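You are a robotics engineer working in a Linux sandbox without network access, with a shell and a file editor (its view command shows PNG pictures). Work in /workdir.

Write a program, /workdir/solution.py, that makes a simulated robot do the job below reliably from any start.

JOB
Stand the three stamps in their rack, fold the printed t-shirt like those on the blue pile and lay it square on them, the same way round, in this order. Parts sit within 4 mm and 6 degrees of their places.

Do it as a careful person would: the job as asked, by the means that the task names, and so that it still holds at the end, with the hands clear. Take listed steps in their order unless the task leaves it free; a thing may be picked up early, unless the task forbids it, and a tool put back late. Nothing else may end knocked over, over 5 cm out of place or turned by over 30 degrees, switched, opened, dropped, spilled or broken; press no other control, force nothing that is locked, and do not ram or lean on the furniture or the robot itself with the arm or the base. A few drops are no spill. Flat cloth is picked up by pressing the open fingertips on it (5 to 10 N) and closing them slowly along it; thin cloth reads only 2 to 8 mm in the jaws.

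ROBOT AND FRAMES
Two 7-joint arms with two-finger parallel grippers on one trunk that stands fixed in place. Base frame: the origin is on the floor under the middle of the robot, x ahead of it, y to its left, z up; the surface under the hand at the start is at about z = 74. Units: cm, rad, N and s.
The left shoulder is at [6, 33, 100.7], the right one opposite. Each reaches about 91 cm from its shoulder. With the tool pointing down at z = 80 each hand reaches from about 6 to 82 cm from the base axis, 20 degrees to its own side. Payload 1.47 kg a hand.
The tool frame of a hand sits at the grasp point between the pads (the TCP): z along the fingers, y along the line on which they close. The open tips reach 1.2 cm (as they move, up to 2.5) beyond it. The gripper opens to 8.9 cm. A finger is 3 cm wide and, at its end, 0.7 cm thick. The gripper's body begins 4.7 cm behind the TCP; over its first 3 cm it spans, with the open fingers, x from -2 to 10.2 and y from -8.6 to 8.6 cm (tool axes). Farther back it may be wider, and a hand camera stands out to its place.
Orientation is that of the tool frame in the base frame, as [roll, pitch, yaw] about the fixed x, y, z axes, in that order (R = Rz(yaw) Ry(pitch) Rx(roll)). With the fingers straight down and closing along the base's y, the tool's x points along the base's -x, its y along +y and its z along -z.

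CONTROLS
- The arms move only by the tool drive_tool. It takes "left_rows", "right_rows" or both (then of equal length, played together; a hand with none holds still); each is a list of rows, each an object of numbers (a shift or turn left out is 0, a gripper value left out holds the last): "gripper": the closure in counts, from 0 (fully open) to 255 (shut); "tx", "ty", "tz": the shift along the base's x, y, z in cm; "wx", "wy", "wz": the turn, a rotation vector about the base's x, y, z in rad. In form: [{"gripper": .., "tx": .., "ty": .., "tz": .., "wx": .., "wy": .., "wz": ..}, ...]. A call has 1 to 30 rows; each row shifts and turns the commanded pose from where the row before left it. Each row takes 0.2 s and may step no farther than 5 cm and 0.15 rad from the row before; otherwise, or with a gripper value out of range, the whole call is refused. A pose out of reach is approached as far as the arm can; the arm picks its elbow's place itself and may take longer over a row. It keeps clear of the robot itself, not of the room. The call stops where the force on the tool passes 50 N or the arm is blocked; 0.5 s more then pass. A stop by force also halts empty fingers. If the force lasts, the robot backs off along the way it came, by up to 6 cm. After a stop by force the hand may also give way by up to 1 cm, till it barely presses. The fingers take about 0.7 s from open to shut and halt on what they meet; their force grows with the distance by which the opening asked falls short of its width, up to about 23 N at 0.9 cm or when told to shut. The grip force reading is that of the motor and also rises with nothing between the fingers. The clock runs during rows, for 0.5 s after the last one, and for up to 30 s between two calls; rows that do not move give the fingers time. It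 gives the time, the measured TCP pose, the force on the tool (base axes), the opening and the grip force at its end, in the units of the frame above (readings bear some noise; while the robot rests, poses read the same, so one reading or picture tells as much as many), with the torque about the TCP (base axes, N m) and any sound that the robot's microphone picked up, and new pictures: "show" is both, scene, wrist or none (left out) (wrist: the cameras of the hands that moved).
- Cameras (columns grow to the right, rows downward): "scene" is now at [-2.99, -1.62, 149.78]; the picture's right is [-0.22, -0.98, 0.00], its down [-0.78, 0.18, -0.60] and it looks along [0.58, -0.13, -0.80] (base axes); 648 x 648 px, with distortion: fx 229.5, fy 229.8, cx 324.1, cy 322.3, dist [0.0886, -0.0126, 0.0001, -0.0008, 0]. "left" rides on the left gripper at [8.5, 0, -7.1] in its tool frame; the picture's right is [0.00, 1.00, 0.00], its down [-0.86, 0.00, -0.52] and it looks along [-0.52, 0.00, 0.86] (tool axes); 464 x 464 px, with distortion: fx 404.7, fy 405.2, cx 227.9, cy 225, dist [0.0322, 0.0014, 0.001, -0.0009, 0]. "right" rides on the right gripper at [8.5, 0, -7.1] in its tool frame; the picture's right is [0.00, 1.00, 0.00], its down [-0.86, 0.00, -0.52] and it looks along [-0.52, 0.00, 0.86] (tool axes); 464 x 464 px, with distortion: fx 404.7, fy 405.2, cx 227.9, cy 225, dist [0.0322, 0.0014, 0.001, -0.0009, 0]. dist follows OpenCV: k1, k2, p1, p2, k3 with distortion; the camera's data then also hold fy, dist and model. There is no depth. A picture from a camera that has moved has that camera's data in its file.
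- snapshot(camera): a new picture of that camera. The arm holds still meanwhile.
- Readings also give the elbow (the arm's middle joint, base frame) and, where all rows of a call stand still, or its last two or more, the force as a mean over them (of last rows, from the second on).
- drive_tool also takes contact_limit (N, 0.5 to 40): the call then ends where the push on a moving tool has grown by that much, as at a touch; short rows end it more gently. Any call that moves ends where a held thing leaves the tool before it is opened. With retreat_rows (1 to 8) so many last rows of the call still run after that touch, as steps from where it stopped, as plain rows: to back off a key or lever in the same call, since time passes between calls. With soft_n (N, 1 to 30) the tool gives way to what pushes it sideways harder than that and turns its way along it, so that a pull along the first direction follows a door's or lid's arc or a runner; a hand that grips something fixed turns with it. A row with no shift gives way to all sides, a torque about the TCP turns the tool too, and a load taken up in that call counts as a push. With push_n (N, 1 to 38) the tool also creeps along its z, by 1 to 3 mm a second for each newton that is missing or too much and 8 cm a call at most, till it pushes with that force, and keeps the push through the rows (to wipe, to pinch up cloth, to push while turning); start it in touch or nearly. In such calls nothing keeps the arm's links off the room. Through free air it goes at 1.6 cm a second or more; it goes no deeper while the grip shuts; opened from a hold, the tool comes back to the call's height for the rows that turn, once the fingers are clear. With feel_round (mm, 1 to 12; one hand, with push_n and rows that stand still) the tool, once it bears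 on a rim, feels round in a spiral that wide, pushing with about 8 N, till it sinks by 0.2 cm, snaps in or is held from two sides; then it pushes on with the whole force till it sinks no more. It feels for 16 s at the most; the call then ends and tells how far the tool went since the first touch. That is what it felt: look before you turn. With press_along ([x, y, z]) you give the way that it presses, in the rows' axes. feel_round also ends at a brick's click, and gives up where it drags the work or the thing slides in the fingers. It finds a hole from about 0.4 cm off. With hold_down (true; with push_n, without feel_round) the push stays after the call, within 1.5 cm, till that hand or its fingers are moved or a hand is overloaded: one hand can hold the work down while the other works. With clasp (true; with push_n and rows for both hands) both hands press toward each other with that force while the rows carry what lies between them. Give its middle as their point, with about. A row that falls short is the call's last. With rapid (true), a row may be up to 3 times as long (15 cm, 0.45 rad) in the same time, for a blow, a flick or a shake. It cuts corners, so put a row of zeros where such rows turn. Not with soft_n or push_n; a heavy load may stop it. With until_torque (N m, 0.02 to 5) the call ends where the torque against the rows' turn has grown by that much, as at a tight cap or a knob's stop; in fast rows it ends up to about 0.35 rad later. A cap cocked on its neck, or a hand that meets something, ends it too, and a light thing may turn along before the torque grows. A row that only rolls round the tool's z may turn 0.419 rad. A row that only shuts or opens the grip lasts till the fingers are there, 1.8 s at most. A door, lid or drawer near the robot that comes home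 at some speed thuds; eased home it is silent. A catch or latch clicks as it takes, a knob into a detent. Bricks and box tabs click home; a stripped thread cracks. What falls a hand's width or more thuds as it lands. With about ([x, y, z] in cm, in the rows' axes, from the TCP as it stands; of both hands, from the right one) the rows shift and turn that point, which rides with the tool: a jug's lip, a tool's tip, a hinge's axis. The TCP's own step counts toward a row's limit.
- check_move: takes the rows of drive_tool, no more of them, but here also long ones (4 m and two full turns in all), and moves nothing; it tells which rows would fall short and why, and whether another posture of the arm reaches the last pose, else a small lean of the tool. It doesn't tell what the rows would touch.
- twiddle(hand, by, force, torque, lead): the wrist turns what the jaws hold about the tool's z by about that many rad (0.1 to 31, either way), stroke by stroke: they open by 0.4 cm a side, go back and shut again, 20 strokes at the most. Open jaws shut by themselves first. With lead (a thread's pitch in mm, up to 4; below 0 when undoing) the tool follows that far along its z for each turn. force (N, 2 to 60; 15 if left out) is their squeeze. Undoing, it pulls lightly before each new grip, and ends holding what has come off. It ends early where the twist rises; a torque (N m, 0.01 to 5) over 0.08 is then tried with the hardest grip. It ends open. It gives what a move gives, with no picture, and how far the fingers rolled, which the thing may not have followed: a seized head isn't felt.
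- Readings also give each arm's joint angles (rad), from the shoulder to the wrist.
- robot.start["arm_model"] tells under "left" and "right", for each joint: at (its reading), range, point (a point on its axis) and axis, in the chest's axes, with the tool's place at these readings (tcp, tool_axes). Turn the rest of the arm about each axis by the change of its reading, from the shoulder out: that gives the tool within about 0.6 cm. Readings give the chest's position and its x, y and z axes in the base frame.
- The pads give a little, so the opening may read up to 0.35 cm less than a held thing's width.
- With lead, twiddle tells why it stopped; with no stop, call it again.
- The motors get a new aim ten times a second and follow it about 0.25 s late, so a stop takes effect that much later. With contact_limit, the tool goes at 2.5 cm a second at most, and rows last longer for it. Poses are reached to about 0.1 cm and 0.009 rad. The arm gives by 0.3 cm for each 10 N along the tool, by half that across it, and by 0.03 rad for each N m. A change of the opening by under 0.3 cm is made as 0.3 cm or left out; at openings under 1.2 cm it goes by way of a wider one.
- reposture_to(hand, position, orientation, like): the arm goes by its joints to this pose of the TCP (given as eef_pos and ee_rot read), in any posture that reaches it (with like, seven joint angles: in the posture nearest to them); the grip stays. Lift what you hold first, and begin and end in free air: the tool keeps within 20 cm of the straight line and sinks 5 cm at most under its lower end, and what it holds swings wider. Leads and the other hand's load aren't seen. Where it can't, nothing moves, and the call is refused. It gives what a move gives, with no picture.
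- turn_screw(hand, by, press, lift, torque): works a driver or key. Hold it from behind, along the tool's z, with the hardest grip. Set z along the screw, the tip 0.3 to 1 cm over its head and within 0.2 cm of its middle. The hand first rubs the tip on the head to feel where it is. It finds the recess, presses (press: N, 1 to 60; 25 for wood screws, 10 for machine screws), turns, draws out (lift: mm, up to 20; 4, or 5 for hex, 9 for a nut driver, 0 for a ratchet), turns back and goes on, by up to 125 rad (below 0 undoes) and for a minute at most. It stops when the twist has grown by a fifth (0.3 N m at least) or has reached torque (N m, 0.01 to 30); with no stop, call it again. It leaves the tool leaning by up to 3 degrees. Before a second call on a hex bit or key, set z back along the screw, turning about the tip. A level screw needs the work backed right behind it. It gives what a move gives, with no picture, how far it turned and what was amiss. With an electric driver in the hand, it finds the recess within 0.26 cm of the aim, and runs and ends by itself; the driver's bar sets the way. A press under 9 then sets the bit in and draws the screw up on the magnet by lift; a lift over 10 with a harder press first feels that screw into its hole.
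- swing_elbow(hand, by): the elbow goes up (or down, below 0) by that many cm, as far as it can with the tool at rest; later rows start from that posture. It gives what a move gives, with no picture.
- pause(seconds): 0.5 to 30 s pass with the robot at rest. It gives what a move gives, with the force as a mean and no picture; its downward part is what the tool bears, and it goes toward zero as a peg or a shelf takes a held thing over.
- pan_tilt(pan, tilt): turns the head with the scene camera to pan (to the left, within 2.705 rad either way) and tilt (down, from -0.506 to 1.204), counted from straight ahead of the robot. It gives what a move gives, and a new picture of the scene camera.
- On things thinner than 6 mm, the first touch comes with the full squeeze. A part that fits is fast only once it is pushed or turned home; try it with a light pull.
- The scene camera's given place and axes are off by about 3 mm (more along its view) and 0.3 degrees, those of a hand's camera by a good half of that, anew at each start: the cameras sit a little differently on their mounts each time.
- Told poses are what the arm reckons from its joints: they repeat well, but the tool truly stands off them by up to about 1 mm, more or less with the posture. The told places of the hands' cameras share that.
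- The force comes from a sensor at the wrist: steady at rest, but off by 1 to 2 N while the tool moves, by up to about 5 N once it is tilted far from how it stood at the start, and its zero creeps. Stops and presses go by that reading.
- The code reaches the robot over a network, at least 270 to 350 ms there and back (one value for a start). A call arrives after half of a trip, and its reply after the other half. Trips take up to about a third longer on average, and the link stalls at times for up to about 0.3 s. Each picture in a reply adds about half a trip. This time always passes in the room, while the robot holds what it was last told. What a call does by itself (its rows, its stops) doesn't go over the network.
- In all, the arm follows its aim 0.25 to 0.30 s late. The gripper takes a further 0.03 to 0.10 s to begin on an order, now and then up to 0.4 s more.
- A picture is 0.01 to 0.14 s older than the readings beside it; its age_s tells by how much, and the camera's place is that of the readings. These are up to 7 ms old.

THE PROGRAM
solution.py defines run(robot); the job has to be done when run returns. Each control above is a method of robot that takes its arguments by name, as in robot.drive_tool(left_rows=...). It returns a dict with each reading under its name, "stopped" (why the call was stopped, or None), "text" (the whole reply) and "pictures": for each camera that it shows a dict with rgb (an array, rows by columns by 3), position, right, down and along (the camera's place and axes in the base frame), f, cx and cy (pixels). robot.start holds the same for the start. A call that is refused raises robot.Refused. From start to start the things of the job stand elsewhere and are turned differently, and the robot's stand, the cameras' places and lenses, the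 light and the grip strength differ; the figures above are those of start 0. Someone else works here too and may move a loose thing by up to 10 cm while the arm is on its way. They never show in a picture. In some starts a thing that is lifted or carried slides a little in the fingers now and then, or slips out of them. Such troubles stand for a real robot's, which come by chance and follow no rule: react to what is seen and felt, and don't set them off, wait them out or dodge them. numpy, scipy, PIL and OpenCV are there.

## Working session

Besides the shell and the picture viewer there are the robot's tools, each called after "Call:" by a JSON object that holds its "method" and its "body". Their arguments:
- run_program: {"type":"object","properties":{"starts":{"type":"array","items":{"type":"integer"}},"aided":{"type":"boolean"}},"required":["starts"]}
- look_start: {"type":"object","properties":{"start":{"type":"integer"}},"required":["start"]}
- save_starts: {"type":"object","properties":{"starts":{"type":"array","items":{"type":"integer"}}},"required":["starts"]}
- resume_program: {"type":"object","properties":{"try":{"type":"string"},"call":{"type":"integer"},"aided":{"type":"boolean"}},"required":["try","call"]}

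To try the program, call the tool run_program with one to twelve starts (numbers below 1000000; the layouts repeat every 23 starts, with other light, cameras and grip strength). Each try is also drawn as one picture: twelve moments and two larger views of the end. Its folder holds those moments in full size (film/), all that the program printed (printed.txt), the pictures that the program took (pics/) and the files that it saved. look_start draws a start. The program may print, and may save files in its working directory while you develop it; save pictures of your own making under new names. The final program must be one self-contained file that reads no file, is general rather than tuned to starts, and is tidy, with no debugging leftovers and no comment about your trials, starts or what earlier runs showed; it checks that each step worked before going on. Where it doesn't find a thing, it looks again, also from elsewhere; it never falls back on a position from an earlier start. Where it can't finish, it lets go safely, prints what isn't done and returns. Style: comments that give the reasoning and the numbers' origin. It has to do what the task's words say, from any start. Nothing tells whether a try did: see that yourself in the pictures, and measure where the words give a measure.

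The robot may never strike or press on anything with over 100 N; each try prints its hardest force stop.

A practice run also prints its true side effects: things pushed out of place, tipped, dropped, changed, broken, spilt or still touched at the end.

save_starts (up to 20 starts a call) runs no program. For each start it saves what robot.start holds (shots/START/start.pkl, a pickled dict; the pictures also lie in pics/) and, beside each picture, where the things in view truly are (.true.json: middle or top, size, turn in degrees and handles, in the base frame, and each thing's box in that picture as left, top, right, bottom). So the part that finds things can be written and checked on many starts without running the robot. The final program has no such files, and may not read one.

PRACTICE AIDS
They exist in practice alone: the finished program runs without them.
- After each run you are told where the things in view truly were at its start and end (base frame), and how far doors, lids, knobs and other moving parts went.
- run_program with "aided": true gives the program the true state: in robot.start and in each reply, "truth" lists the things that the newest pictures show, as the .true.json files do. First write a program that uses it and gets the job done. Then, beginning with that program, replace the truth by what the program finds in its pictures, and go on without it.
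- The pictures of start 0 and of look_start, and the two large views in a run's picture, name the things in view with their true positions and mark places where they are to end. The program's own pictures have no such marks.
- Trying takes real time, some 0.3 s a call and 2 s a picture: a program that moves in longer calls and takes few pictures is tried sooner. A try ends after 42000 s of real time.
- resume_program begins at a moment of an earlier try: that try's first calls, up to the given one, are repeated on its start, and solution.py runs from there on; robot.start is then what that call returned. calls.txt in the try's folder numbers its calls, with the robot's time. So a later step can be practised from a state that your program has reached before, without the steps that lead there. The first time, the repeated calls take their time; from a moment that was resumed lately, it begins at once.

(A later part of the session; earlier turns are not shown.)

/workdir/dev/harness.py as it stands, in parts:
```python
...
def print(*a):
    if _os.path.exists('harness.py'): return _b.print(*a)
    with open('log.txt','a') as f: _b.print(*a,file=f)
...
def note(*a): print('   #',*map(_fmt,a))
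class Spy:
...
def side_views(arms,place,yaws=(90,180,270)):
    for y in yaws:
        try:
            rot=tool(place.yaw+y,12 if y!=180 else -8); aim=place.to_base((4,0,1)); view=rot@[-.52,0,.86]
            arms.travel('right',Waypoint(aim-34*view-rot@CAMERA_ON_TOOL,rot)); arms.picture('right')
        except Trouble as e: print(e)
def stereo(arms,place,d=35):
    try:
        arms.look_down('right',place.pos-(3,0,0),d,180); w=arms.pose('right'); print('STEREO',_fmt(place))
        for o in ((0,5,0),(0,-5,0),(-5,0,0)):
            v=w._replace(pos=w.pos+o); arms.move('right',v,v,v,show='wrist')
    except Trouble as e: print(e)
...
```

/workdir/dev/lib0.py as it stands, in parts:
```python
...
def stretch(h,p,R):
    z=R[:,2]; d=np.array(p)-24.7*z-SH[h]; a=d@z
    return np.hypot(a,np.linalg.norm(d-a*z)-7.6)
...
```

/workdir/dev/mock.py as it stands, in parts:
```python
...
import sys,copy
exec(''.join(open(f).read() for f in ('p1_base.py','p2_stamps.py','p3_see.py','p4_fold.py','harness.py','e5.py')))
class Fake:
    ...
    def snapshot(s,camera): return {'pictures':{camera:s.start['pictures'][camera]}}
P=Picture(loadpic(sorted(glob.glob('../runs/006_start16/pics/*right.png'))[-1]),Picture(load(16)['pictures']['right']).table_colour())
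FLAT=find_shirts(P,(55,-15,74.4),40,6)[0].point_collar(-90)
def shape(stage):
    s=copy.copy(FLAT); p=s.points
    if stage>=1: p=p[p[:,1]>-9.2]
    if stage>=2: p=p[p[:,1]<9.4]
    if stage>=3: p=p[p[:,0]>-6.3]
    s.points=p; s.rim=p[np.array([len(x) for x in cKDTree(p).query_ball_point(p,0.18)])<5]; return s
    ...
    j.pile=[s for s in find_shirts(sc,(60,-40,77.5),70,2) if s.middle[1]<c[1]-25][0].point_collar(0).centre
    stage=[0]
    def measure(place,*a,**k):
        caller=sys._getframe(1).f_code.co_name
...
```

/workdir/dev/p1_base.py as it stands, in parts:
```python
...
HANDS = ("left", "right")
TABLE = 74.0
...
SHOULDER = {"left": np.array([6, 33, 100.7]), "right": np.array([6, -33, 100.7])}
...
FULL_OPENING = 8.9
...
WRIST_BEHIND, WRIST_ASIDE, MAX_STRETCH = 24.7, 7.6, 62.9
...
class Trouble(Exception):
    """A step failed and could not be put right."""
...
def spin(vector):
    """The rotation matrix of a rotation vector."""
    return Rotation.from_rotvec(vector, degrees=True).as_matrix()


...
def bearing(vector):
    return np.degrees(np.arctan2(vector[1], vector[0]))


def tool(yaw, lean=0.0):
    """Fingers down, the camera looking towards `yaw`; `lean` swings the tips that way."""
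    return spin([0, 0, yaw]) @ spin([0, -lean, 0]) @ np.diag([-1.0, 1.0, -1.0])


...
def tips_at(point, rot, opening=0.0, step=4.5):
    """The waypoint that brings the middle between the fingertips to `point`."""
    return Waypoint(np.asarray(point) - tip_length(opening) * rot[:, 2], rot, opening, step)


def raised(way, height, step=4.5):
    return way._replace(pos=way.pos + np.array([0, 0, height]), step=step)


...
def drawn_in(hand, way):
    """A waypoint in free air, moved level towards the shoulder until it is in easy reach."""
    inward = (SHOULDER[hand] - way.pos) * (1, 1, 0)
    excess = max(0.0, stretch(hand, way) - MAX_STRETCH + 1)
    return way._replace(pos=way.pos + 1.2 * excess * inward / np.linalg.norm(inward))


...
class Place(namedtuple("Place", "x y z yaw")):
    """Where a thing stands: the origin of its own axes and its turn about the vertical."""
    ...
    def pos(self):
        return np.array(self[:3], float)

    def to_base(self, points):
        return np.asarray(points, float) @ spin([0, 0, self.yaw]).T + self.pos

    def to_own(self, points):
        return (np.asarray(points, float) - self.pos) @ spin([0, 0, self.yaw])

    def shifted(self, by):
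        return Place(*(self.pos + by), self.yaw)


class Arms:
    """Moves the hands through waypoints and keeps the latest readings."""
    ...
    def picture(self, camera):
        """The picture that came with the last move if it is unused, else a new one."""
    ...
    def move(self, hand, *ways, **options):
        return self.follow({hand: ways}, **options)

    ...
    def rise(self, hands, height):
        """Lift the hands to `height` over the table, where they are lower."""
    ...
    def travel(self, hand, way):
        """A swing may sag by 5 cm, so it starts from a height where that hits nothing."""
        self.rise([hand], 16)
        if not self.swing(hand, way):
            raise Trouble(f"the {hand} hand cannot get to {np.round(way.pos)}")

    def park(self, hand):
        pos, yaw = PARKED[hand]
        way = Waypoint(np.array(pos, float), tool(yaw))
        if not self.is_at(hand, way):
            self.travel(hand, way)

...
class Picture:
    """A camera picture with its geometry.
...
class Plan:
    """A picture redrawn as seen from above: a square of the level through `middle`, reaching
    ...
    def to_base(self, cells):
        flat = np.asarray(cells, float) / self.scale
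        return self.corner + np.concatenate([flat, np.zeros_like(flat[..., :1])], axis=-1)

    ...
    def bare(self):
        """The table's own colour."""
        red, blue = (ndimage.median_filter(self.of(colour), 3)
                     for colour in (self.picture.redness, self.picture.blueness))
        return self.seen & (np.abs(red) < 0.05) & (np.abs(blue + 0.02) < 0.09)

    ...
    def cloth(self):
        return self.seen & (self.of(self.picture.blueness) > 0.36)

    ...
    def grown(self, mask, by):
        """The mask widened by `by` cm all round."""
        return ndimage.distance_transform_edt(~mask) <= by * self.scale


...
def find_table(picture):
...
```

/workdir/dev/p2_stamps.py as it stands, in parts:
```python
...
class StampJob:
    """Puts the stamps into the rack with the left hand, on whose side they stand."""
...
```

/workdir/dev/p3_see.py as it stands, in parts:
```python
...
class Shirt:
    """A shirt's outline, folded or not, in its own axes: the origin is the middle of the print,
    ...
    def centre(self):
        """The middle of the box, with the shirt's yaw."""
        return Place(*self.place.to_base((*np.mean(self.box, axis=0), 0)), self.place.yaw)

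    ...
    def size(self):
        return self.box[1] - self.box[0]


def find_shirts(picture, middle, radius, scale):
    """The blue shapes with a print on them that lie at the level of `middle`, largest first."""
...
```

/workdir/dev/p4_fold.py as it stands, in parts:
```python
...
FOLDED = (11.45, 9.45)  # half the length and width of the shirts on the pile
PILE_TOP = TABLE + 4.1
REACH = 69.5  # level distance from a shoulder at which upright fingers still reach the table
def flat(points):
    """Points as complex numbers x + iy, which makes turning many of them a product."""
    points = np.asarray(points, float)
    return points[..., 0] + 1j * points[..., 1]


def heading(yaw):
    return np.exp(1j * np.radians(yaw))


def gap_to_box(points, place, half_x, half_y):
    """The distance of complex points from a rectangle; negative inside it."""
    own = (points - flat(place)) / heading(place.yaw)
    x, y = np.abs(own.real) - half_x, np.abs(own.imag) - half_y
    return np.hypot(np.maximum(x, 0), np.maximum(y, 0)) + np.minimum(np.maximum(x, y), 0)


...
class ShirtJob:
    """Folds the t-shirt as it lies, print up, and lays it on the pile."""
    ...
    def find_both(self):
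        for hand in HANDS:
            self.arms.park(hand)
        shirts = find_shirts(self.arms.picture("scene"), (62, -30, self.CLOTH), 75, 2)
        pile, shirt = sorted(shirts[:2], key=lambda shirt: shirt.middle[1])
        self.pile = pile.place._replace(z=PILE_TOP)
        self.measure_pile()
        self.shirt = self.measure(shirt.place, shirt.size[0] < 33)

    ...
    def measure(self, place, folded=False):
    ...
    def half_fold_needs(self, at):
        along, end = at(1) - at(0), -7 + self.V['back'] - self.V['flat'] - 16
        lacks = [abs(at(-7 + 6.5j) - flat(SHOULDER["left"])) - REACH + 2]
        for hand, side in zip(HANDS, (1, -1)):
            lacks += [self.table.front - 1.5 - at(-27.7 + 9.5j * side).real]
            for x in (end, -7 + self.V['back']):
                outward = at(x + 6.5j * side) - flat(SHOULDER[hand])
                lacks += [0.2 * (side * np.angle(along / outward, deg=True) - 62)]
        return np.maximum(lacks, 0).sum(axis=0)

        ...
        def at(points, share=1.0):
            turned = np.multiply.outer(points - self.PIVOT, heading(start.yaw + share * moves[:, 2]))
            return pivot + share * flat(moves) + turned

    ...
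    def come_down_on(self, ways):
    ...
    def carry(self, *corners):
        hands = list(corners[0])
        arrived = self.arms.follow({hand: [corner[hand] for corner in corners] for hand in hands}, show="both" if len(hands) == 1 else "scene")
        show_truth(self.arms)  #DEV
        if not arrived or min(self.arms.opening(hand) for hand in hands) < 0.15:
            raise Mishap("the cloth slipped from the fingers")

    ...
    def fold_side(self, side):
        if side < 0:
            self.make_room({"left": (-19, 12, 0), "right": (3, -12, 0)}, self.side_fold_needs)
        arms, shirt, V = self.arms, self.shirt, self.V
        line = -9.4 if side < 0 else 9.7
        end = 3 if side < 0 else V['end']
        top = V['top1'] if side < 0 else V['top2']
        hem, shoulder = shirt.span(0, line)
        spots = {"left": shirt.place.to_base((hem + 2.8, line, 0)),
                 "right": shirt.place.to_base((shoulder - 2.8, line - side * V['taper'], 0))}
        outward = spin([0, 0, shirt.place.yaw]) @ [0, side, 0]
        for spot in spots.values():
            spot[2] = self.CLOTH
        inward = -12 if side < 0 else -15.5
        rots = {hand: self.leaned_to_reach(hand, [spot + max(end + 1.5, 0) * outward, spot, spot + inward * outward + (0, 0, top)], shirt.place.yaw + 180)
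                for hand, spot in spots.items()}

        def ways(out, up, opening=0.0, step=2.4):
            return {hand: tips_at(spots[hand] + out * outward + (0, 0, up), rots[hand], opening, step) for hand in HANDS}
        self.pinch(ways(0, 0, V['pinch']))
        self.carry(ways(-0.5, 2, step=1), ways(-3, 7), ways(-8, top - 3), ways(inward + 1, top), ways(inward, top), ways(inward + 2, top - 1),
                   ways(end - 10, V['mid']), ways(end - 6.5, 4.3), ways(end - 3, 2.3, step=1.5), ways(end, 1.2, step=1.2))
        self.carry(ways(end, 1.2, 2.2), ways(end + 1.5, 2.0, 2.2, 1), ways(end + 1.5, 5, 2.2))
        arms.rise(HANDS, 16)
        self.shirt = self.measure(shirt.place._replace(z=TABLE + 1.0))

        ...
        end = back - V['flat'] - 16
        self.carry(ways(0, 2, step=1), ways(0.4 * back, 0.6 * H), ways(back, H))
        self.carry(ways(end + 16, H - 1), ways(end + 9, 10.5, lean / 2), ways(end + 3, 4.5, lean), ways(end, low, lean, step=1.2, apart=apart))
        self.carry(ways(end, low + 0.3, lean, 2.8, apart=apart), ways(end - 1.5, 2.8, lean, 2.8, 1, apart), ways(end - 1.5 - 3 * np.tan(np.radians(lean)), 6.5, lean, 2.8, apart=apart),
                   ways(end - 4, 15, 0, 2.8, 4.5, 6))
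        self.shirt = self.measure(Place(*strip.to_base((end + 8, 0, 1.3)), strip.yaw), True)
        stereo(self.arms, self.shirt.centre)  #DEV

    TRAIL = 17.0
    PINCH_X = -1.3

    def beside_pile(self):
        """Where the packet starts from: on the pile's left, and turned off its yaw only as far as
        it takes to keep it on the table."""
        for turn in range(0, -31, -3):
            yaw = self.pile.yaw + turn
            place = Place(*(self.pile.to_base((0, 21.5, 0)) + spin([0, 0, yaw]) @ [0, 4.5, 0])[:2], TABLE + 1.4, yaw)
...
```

View /workdir/dev/a.png

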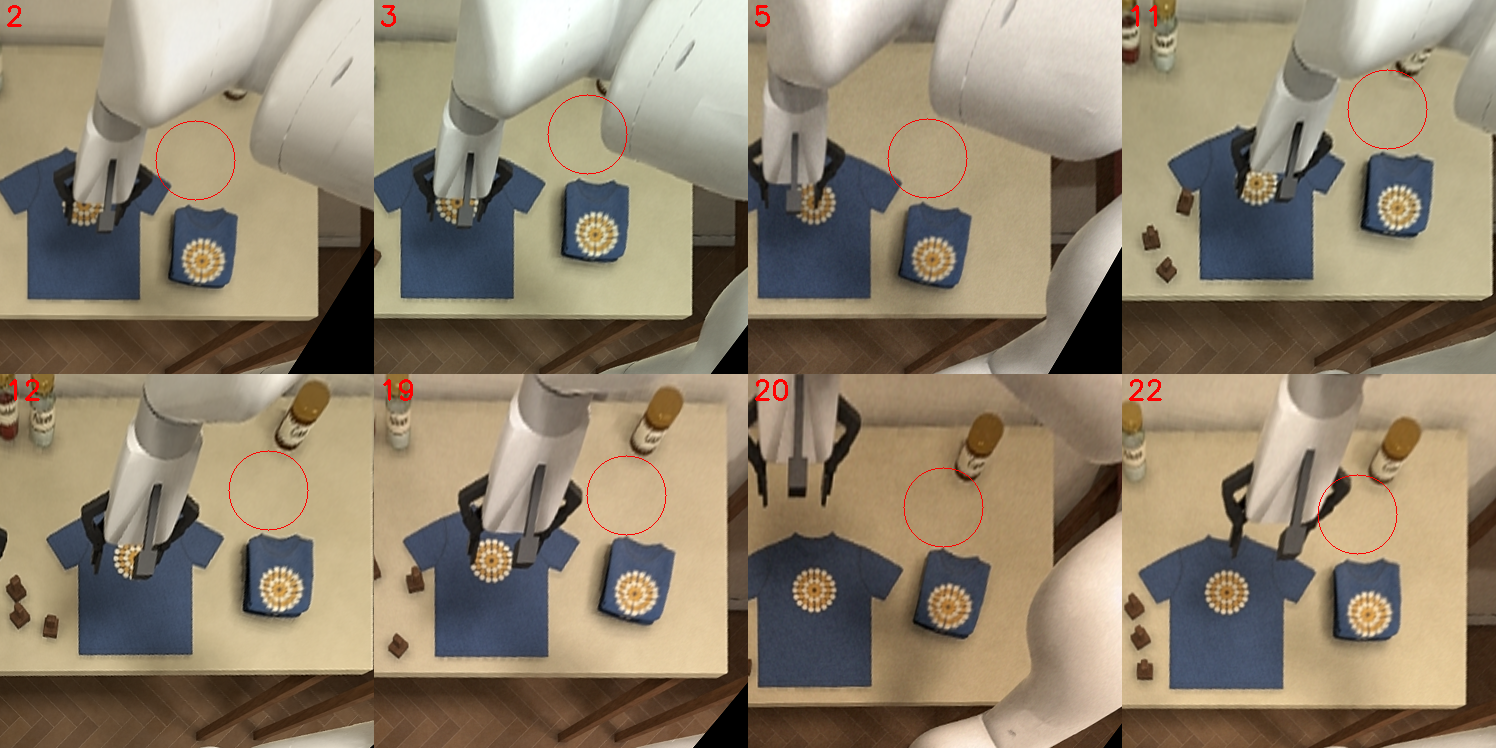

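```bash
cd /workdir/dev; cp p4_fold.py p4_v015.py; grep -l "Looking again" ../runs/*/log.txt; for f in ../runs/01[2-5]*/log.txt; do sed -n '/^SHIRT/,$p' $f | grep -c "left the tool"; done | sort | uniq -c
python - <<'E'
s=open('p4_fold.py').read()
i=s.index("    TRAIL = 17.0")
s=s[:i]+'''    # Only the right hand reaches the pile. Lifted by one hand the packet would crumple, so it is
    # dragged up from behind the pile, fold first: the one edge where a pinch holds both halves.

    def lay_on_pile(self):
        print('PACKET')  #DEV
        goal = self.behind_pile()
        self.slide_packet(goal)
        self.drag_onto_pile()

    def behind_pile(self):
        """The packet's place before the drag, as little round to the pile's left as the arm's
        reach and the things along the wall allow."""
        V = self.V
        for turn in range(V['turn'], 90, 5):
            way = heading(turn)
            clear = ((complex(*FOLDED) - V['aim']) / way).real + V['gap']
            middle = V['aim'] + (clear + FOLDED[0]) * way
            place = Place(*self.pile.to_base((middle.real, middle.imag, 0))[:2], TABLE + 1.4, self.pile.yaw + turn)
            pinch = self.drag_pose(place.to_base((V['inset'] - FOLDED[0], 0, 0)), place.yaw, V['plean'], V['maxside'])
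            if (stretch("right", pinch) < MAX_STRETCH - 1 and abs(flat(place) - flat(SHOULDER["right"])) < 89
                    and gap_to_box(self.clutter, place, *FOLDED).min(initial=9) > 3):
                note('turn', turn)  #DEV
                return place
        raise Trouble("there is no room behind the pile")

    def slide_packet(self, goal):
        arms, start = self.arms, self.shirt.centre._replace(z=goal.z)
        back, left, _ = self.pile.to_own(goal.pos)
        corner = Place(*self.pile.to_base((back, max(left, 27), 0))[:2], goal.z, goal.yaw)
        places = [Place(*values) for leg in ((start, corner), (corner, goal)) for values in np.linspace(*leg, 7)]
        inward = goal.to_own(SHOULDER["right"]) * (1, 1, 0)
        spot = inward * np.clip(1 - 76 / np.linalg.norm(inward), 0.03, 0.06)
        path, lean = [], 0
        for place in places:
            for lean in range(lean, 50, 2):
                way = tips_at(place.to_base(spot), tool(place.yaw + bearing(inward), -lean), FULL_OPENING, 1.9)
                if stretch("right", way) < MAX_STRETCH - 0.5:
                    break
            path.append(raised(way, 1.2 * np.sin(np.radians(lean)), 1.9))
        note('lean', 'slide', lean)  #DEV
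        self.come_down_on({"right": path[0]})
        down = arms.pose("right").pos[2] - path[0].pos[2]
        arms.move("right", *[raised(way, down, way.step) for way in [path[0]] * 5 + path[1:]], push_n=3.5, press_along=[0, 0, -1])
        arms.rise(["right"], 16)
        self.shirt = self.measure(Place(*goal.to_base((-3, 0, 0.6)), goal.yaw), True)

    @staticmethod
    def drag_pose(point, yaw, lean, sideways, opening=0.0, step=1.5):
        """The fingers shut along `yaw`; `lean` swings their tips that way, `sideways` to the right."""
        tilt = spin(spin([0, 0, yaw]) @ [0, -lean, 0])
        return tips_at(point, tilt @ tool(yaw + 90, -sideways), opening, step)

    def drag_onto_pile(self):
        arms, shirt, V = self.arms, self.shirt, self.V
        pile = self.pile._replace(yaw=self.pile.yaw + V['over'])
        packet = shirt.centre._replace(z=TABLE + 1.2)
        note('beside', pile.to_own(packet.pos), packet.yaw - self.pile.yaw)  #DEV
        own = np.array([V['inset'] - shirt.size[0] / 2, 0, 0])
        # The packet follows the hand like a trailer, whose axle is led along a smooth curve.
        backs = [heading(place.yaw) for place in (pile, packet)]
        axles = [flat(place.to_base(own)) + V['trail'] * back for place, back in zip((self.pile, packet), backs)]
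        distance = abs(axles[1] - axles[0])
        curve = CubicHermiteSpline([0, distance], axles, backs)

        def way(to_go, slack, up, lean, sideways, opening=0.0, step=1.5):
            back = curve(to_go, 1) / abs(curve(to_go, 1))
            spot = curve(to_go) - (V['trail'] - slack) * back
            for lean in range(int(lean), 60, 3):
                pose = self.drag_pose((spot.real, spot.imag, PILE_TOP + up + 1.2 * np.sin(np.radians(sideways))), np.angle(back, deg=True), lean, sideways, opening, step)
                if stretch("right", pose) < MAX_STRETCH:
                    break
            return pose
        down = packet.z - PILE_TOP
        for sideways in range(0, 50, 3):
            if stretch("right", self.drag_pose(packet.to_base(own), packet.yaw, V['plean'], sideways)) < MAX_STRETCH - 0.5:
                break
        note('lean', 'sideways', sideways)  #DEV

        def ways(to_go, slack, up, lean, opening=0.0, step=1.5):
            return {"right": way(to_go, slack, up, lean, sideways, opening, step)}
        self.pinch(ways(distance, 0, down, V['plean'], V['tpinch']))
        up, lean, slack, short = V['up'], V['lean'], V['slack'], V['short']
        self.carry(ways(distance, 0, down + 1.5, V['plean'], step=1), ways(distance - 1.5, 1, 2, (V['plean'] + lean) / 2), ways(distance - slack - 2, slack, up, lean))
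        stops = np.linspace(distance - slack - 2, 0, 10)[1:]
        for part in (stops[:3], stops[3:6], stops[6:]):
            self.carry(*[ways(to_go, slack, up, lean) for to_go in part])
        low, wide, lean2 = V['rz'], V['ropen'], V['lean2']
        self.carry(ways(0, short + 0.35 * (slack - short), (up + low) / 2, (lean + lean2) / 2, step=1), ways(0, short, low, lean2, step=1))
        self.carry(ways(0, short, low, lean2, wide / 2), ways(0, short, low, lean2, wide), ways(0, short - V['sweep'], low + 1, lean2, wide, 0.7), ways(0, short - V['sweep'] - 1, 7, lean2, wide))
        self.shirt = self.measure(Place(*pile.to_base((-3, 0, 2)), pile.yaw), True)
        stereo(self.arms, self.shirt.centre)  #DEV
        if V['pat']:  #DEV
            for x, y, turn in ((-9, 0, 180), (0, 7.5, 90), (0, -7.5, 90)):  #DEV
                w = tips_at(self.shirt.centre._replace(z=PILE_TOP + 3).to_base((x, y, 0)), tool(pile.yaw + turn), FULL_OPENING)  #DEV
                w = drawn_in("right", w)  #DEV
                arms.travel("right", raised(w, 8)); arms.move("right", w); arms.move("right", *[arms.pose("right")] * 10, push_n=V['pat']); arms.rise(["right"], 16)  #DEV
            self.shirt = self.measure(Place(*pile.to_base((-3, 0, 2)), pile.yaw), True)  #DEV
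            stereo(self.arms, self.shirt.centre)  #DEV
'''
s=s.replace('''        shirts = find_shirts(self.arms.picture("scene"), (62, -30, self.CLOTH), 75, 2)
''','''        picture = self.arms.picture("scene")
        shirts = find_shirts(picture, (62, -30, self.CLOTH), 75, 2)
        self.clutter = find_clutter(picture)
''')
s=s.replace("line = -9.4 if side < 0 else 9.7","line = -V['line'] if side < 0 else V['line'] + 0.1")
open('p4_fold.py','w').write(s)
s=open('p3_see.py').read()
s+='''

def find_clutter(picture):
    """Points of the table, as complex numbers, that are hidden by anything but the shirts."""
    plan = Plan(picture, (75, -35, TABLE), 55, 1)
    shirts = ndimage.binary_fill_holes(plan.grown(plan.cloth(), 3))
    return flat(plan.points[ndimage.binary_opening(~plan.bare() & ~shirts)])
'''
open('p3_see.py','w').write(s)
s=open('mock.py').read()
i=s.index("P=Picture(loadpic"); j=s.index("def shape")
s=s[:i]+'''import matplotlib.path as _mp
half=[(-27.7,16.6),(0,16.6),(-.5,20),(6.9,25.2),(12.5,17),(16.3,7),(15.3,0)]
poly=np.array(half+[(x,-y) for x,y in half[::-1]],np.float32)
g=np.array(list(product(np.arange(-30,20,1/6),np.arange(-27,27,1/6),[0])))
FLAT=Shirt.__new__(Shirt); FLAT.points=g[[cv2.pointPolygonTest(poly,(float(a),float(b)),False)>0 for a,b,_ in g]]
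'''.replace("import matplotlib.path as _mp\n","")+s[j:]
s=s.replace("    stage=[0]\n","    stage=[0]; j.clutter=find_clutter(sc); j.clutter=j.clutter[j.clutter.real>tb.front+62]\n")
open('mock.py','w').write(s)
E
cat > e5.py <<'E'
KEY={0:43.52,1:49.49,2:37.87,3:38.39,4:41.78,5:48.23,6:40.93,7:38.34,8:38.06,9:38.92,10:43.95,11:56.43,12:44.73,13:43.8,14:43.85,15:45.48,16:40.04,17:39.12,18:36.74,19:44.02,20:47.98,21:41.05,22:38.94}
BASE=dict(pinch=4.5,top1=17,top2=16,mid=10,end=.5,taper=.3,line=8.8, H=17,back=14,flat=9.5,hinset=2.5,hpinch=5.5,hlean=20,hlow=1.7,apart=0,
  turn=20,aim=11,gap=4.5,maxside=36,plean=8,inset=1.3,tpinch=5.5,trail=17,over=2,up=8,lean=25,slack=3.8,short=.8,rz=1.8,ropen=3.5,lean2=0,sweep=1,pat=0)
VAR={
 11:dict(aim=8.5), 12:dict(aim=8.5,trail=15), 19:dict(aim=10,up=9,slack=4.6),
 3:dict(turn=0,maxside=20), 20:dict(maxside=25,ropen=7), 22:dict(turn=30,tpinch=4,inset=.8,slack=3.3),
 0:dict(turn=45,aim=10,pat=10), 2:dict(turn=0,tpinch=4,inset=.5,plean=0,slack=3.3,pat=10), 13:dict(turn=10,tpinch=7,inset=2,ropen=7,slack=4.4),
 7:dict(turn=10,plean=12,lean=35,lean2=25), 17:dict(turn=60,aim=8.5,trail=19), 14:dict(turn=20,up=7,slack=3,ropen=6,rz=1.3,pat=20),
}
def set_variant(start):
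    n=min(KEY,key=lambda k:abs(KEY[k]-start['left_eef_pos'][0])); ShirtJob.V=dict(BASE,**VAR.get(n,{}))
def run(robot):
    robot=Spy(robot)
    arms=Arms(robot)
    set_variant(robot.start)
    for h in HANDS: arms.park(h)
    arms.reading=robot.pan_tilt(pan=-0.15,tilt=0.93)
    table=find_table(arms.picture('scene')); note('table',table)
    sj=StampJob(arms,table)
    try: sj.run()
    except Trouble as e: print('TROUBLE',e)
    print('SHIRT')
    j=ShirtJob(arms,table,sj.rack)
    try: j.run()
    except Exception as e:
        import traceback; print(traceback.format_exc())
    side_views(arms,j.pile.shifted([-4,0,0]),(290,))
E
timeout 550 python mock.py 11 12 19 3 20 22 0 2 13 7 17 14 2>&1 | grep -v "STEREO\|move\|goal\|STRIP\|HALF\|lean left\|lean right" | tr '\n' ' ' | sed 's/start/\nstart/g; s/  */ /g' | cut -c1-400
```

```text
     47 0
      1 1

start 11 PACKET # turn 70.0 # lean slide 20.0 # beside [18.85, 25.55, -2.3] 70.0 # lean sideways 27.0 !! right [ 84.6 -54.7 84.4] 63.5 5 !! right [ 83.9 -63.7 87.8] 70.4 -8 !! right [ 80.3 -72. 87.8] 71.0 -9 
start 12 PACKET # turn 65.0 # lean slide 20.0 # beside [21.02, 24.48, -2.3] 65.0 # lean sideways 27.0 !! right [ 82.9 -57.8 87.8] 63.8 3 !! right [ 79.4 -67. 87.8] 65.9 -3 
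start 19 PACKET # turn 75.0 # lean slide 18.0 # beside [17.94, 25.93, -2.3] 75.0 # lean sideways 21.0 !! right [ 83. -54. 85.7] 63.6 7 !! right [ 80.8 -63.4 88.7] 68.3 -4 !! right [ 75.2 -70.6 89.2] 64.3 0 
start 3 PACKET # turn 70.0 # lean slide 12.0 # beside [21.02, 24.67, -2.3] 70.0 # lean sideways 6.0 !! right [ 79.5 -42.6 87.5] 63.6 9 !! right [ 77. -51.4 87.5] 65.4 2 
start 20 PACKET # turn 45.0 # lean slide 40.0 # beside [29.18, 16.69, -2.3] 45.0 # lean sideways 36.0 
start 22 PACKET # turn 70.0 # lean slide 4.0 # beside [21.02, 24.67, -2.3] 70.0 # lean sideways 3.0 !! right [ 77.1 -46.4 84.1] 63.6 6 !! right [ 76. -55.1 87.4] 69.2 -4 !! right [ 72. -63.3 87.4] 69.0 -5 
start 0 PACKET # turn 60.0 # lean slide 0.0 # beside [24.16, 22.47, -2.3] 60.0 # lean sideways 0.0 
start 2 !! right [47.5 -6.9 76.6] 41.4 167 !! right [47.1 -5.9 85.8] 42.8 173 TROUBLE the half fold is out of reach 
start 13 PACKET # turn 10.0 # lean slide 4.0 # beside [30.82, 2.49, -2.3] 10.0 # lean sideways 0.0 
start 7 PACKET # turn 70.0 # lean slide 0.0 # beside [21.02, 24.67, -2.3] 70.0 # lean sideways 0.0 !! right [ 72. -58. 85.3] 63.5 6 !! right [ 68.8 -66.5 87.3] 68.5 -4 !! right [ 62.9 -73.3 87.3] 66.8 -3 
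start 17 PACKET # turn 60.0 # lean slide 0.0 # beside [23.05, 23.16, -2.3] 60.0 # lean sideways 0.0 
start 14 PACKET # turn 20.0 # lean slide 22.0 # beside [31.52, 6.37, -2.3] 20.0 # lean sideways 18.0 
```

```bash
cd /workdir/dev; for f in ../runs/01[2-5]*/log.txt; do sed -n '/^SHIRT/,$p' $f | grep -B3 -A2 "left the tool" | cut -c1-330 | sed "s|^|$(dirname $f | cut -c9-) |"; done; python mock.py 2 | cut -c1-200; sed -n '/^SHIRT/,/PACKET/p' ../runs/015_start2/log.txt | grep "# \(move\|goal\|shirt\|lean\)" | cut -c1-150
```

```text
012_start16 @120 [322|2228] repos r:[44.93, -42.32, 88.45] F[-0.2, -0.2, 0.6] w8.87 e[8, -33, 130] j[-0.2, -0.1, -0.0, 2.4, -0.0, 0.8, -0.5] 
012_start16 @121 [324|2229] drive r:[44.94, -42.35, 88.47] F[0.2, 0.1, 0.4] w8.49 e[8, -33, 130] j[-0.2, -0.1, -0.0, 2.4, -0.0, 0.8, -0.5] 
012_start16 @122 [326|2242] drive r:[44.83, -42.33, 76.87] F[-0.1, 0.5, 1.0] w8.49 e[16, -35, 129] j[-0.2, 0.2, -0.0, 2.5, 0.0, 0.5, -0.5] 
012_start16 @123 [329|2326] drive r:[45.05, -42.18, 77.08] F[0.5, -0.8, 2.1] w5.92 e[16, -35, 129] j[-0.2, 0.2, -0.0, 2.5, 0.0, 0.5, -0.6] right stopped in row 10 (right hand): the held thing left the tool; the commanded pose is now the measured one
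012_start16 @124 [332|2415] drive r:[46.8, -51.01, 86.85] F[0.2, -0.5, 0.4] w1.15 e[22, -44, 123] j[-0.6, 0.5, -0.1, 1.7, 0.5, 1.6, -1.1] scene right 
012_start16    T [43.6, -47.1, 80.7] 87.9 [[40.4, -47.6, 74.3], [41.5, -50.1, 81.1], [46.7, -44.8, 77.9], [47.4, -47.6, 82.7]] [52.2, -48.7, 76.0] 0.19 {}
start 2
   # move [-7.0, 18.0, -60.0] 6.01 [0.04, 0.12, 0.0, 0.0, 0.0, 0.0, 0.0, 0.0] [[-19.0, 12.0, 0.0], [3.0, -12.0, 0.0]]
   # goal [60.2, -1.33, 74.4, -60.0] 40.3 6.01
   # move [-2.0, -9.0, -20.0] 0.42 [0.0, 0.0, 0.0, 0.0, 0.0, 0.0, 0.0, 0.0] [[-19.0, 12.0, 0.0], [3.0, -12.0, 0.0]]
   # goal [56.57, -10.92, 74.4, -80.0] 6.01 0.23
   # lean left 0.0
   # lean right 0.0
   # lean left 0.0
   # lean right 0.0
STRIP
   # move [2.0, 6.0, -60.0] 0.0 [0.0, 0.02, 0.0, 0.0, 0.0, 0.0, 0.0, 0.0] [[-17.0, 0.0, 0.0], [3.0, 0.0, 0.0]]
   # goal [49.44, -4.0, 75.0, -140.0] 20.08 0.0
   !! right [47.5 -6.9 76.6] 41.4 167
   !! right [47.1 -5.9 85.8] 42.8 173
STEREO [53.9, -0.36, 75.0, -140.0]
HALF
TROUBLE the half fold is out of reach
   # shirt [51.25, -47.99, 78.1, -5.75] 358.58 [[-5.83, -9.13], [15.73, 9.03]] 1.0 [[-8.64, 8.16], [-8.8, 8.64], [-9.03, 8.91]]
   # shirt [69.93, -14.97, 74.4, 0.0] 1532.36 [[-27.96, -25.81], [16.7, 25.69]] 0.0 [[-8.48, 16.36], [-16.48, 16.36], [-16.48, 16.36], [-25.14, 25.19]
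   # move [-5.0, 10.0, -60.0] 3.45 [2.22, 0.0, 0.0, 0.0, 0.0, 0.0, 0.0, 0.0] [[-19.0, 12.0, 0.0], [3.0, -12.0, 0.0]]
   # goal [62.43, -9.3, 74.4, -60.0] 40.88 3.45
   # shirt [62.46, -9.25, 74.4, -59.75] 1578.97 [[-28.06, -25.89], [16.7, 25.71]] 0.0 [[-16.11, 16.5], [-16.53, 16.51], [-16.59, 16.51], [-25.3, 25.13
   # move [0.0, -5.0, -10.0] 0.05 [0.0, 0.0, 0.0, 0.0, 0.0, 0.0, 0.0, 0.0] [[-19.0, 12.0, 0.0], [3.0, -12.0, 0.0]]
   # goal [61.67, -14.62, 74.4, -69.75] 3.57 0.0
   # shirt [61.71, -14.45, 74.4, -70.0] 1570.86 [[-28.04, -25.16], [16.54, 25.82]] 0.0 [[-16.7, 16.42], [-16.56, 16.46], [-16.6, 16.43], [-24.89, 25.6
   # lean left 0.0
   # lean right 0.0
   # shirt [56.87, -16.24, 75.0, -67.5] 1159.75 [[-28.0, -9.56], [16.55, 25.06]] 1.0 [[-9.25, 17.03], [-8.97, 16.7], [-9.02, 16.37], [-9.14, 24.01], [
   # lean left 0.0
   # lean right 0.0
   # shirt [58.58, -15.44, 75.0, -69.75] 799.61 [[-28.08, -10.48], [16.19, 8.86]] 1.0 [[-10.31, 8.76], [-10.38, 8.67], [-10.45, 8.49], [-9.87, 8.37], 
   # move [5.0, 2.0, 45.0] 0.02 [0.0, 0.0, 0.0, 0.0, 0.0, 0.0, 0.0, 0.0] [[-17.0, 0.0, 0.0], [3.0, 0.0, 0.0]]
   # goal [66.39, -10.84, 75.0, -24.75] 14.61 0.0
   # shirt [66.31, -10.9, 75.0, -25.75] 795.14 [[-27.88, -10.75], [16.07, 8.66]] 1.0 [[-10.48, 8.6], [-10.55, 8.54], [-10.53, 8.34], [-9.93, 8.26], [-
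   # shirt [53.79, -4.71, 76.0, -23.25] 436.97 [[-7.5, -11.57], [16.21, 9.31]] 1.0 [[-10.53, 8.58], [-10.98, 8.8], [-11.37, 9.2]]
```

```bash
cd /workdir/dev; python - <<'E'
s=open('p4_fold.py').read()
s=s.replace('''        lacks = [abs(at(-7 + 6.5j) - flat(SHOULDER["left"])) - REACH + 2]
''','''        lacks = [abs(at(-7 + 6.5j) - flat(SHOULDER["left"])) - REACH + 2, np.abs(np.angle(along, deg=True)) - 65]
''')
old=s[s.index("            for lean in range(int(lean), 60, 3):"):s.index("        note('lean', 'sideways'")]
new='''            point = spot.real, spot.imag, PILE_TOP + up + 1.2 * np.sin(np.radians(sideways))
            poses = [self.drag_pose(point, np.angle(back, deg=True), lean + more, sideways, opening, step) for more in sorted(range(-24, 25, 3), key=abs)]
            return min(poses, key=lambda pose: max(stretch("right", pose), MAX_STRETCH))
        down = packet.z - PILE_TOP
        for sideways in range(0, 55, 3):
            needs = [self.drag_pose(packet.to_base(own), packet.yaw, V['plean'], sideways)]
            needs += [way(to_go, V['slack'], V['up'], V['lean'], sideways) for to_go in np.linspace(0, distance - 5, 10)]
            if max(stretch("right", pose) for pose in needs) <= MAX_STRETCH:
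                break
'''
s=s.replace(old,new)
open('p4_fold.py','w').write(s)
s=open('mock.py').read()
s=s.replace("j.clutter=j.clutter[j.clutter.real>tb.front+62]","j.clutter=np.array([complex(tb.front+66,y) for y in range(-76,-50)])")
open('mock.py','w').write(s)
E
timeout 550 python mock.py 11 12 19 3 20 22 0 2 13 7 17 14 2>&1 | grep -v "STEREO\|move\|goal\|STRIP\|HALF\|lean left\|lean right" | tr '\n' ' ' | sed 's/start/\nstart/g; s/  */ /g' | cut -c1-400
```

```text
start 11 PACKET # turn 60.0 # lean slide 32.0 # beside [23.05, 23.16, -2.3] 60.0 # lean sideways 39.0 
start 12 PACKET # turn 55.0 # lean slide 32.0 # beside [24.91, 21.62, -2.3] 55.0 # lean sideways 33.0 
start 19 PACKET # turn 60.0 # lean slide 36.0 # beside [24.16, 22.47, -2.3] 60.0 # lean sideways 36.0 
start 3 PACKET # turn 40.0 # lean slide 28.0 # beside [30.15, 14.68, -2.3] 40.0 # lean sideways 21.0 
start 20 PACKET # turn 45.0 # lean slide 40.0 # beside [29.18, 16.69, -2.3] 45.0 # lean sideways 30.0 
start 22 PACKET # turn 45.0 # lean slide 18.0 # beside [29.18, 16.69, -2.3] 45.0 # lean sideways 15.0 
start 0 PACKET # turn 45.0 # lean slide 8.0 # beside [28.7, 17.21, -2.3] 45.0 # lean sideways 0.0 
start 2 PACKET # turn 0.0 # lean slide 18.0 # beside [29.38, -0.94, -2.3] 0.0 # lean sideways 0.0 
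start 13 PACKET # turn 10.0 # lean slide 4.0 # beside [30.82, 2.49, -2.3] 10.0 # lean sideways 0.0 
start 7 PACKET # turn 10.0 # lean slide 22.0 # beside [30.82, 2.49, -2.3] 10.0 # lean sideways 6.0 
start 17 PACKET # turn 60.0 # lean slide 0.0 # beside [23.05, 23.16, -2.3] 60.0 # lean sideways 0.0 
start 14 PACKET # turn 20.0 # lean slide 22.0 # beside [31.52, 6.37, -2.3] 20.0 # lean sideways 18.0 
```

```bash
cd /workdir/dev; cat p1_base.py p2_stamps.py p3_see.py p4_fold.py harness.py e5.py > ../solution.py; python -m py_compile ../solution.py
```

```text
(no output)
```

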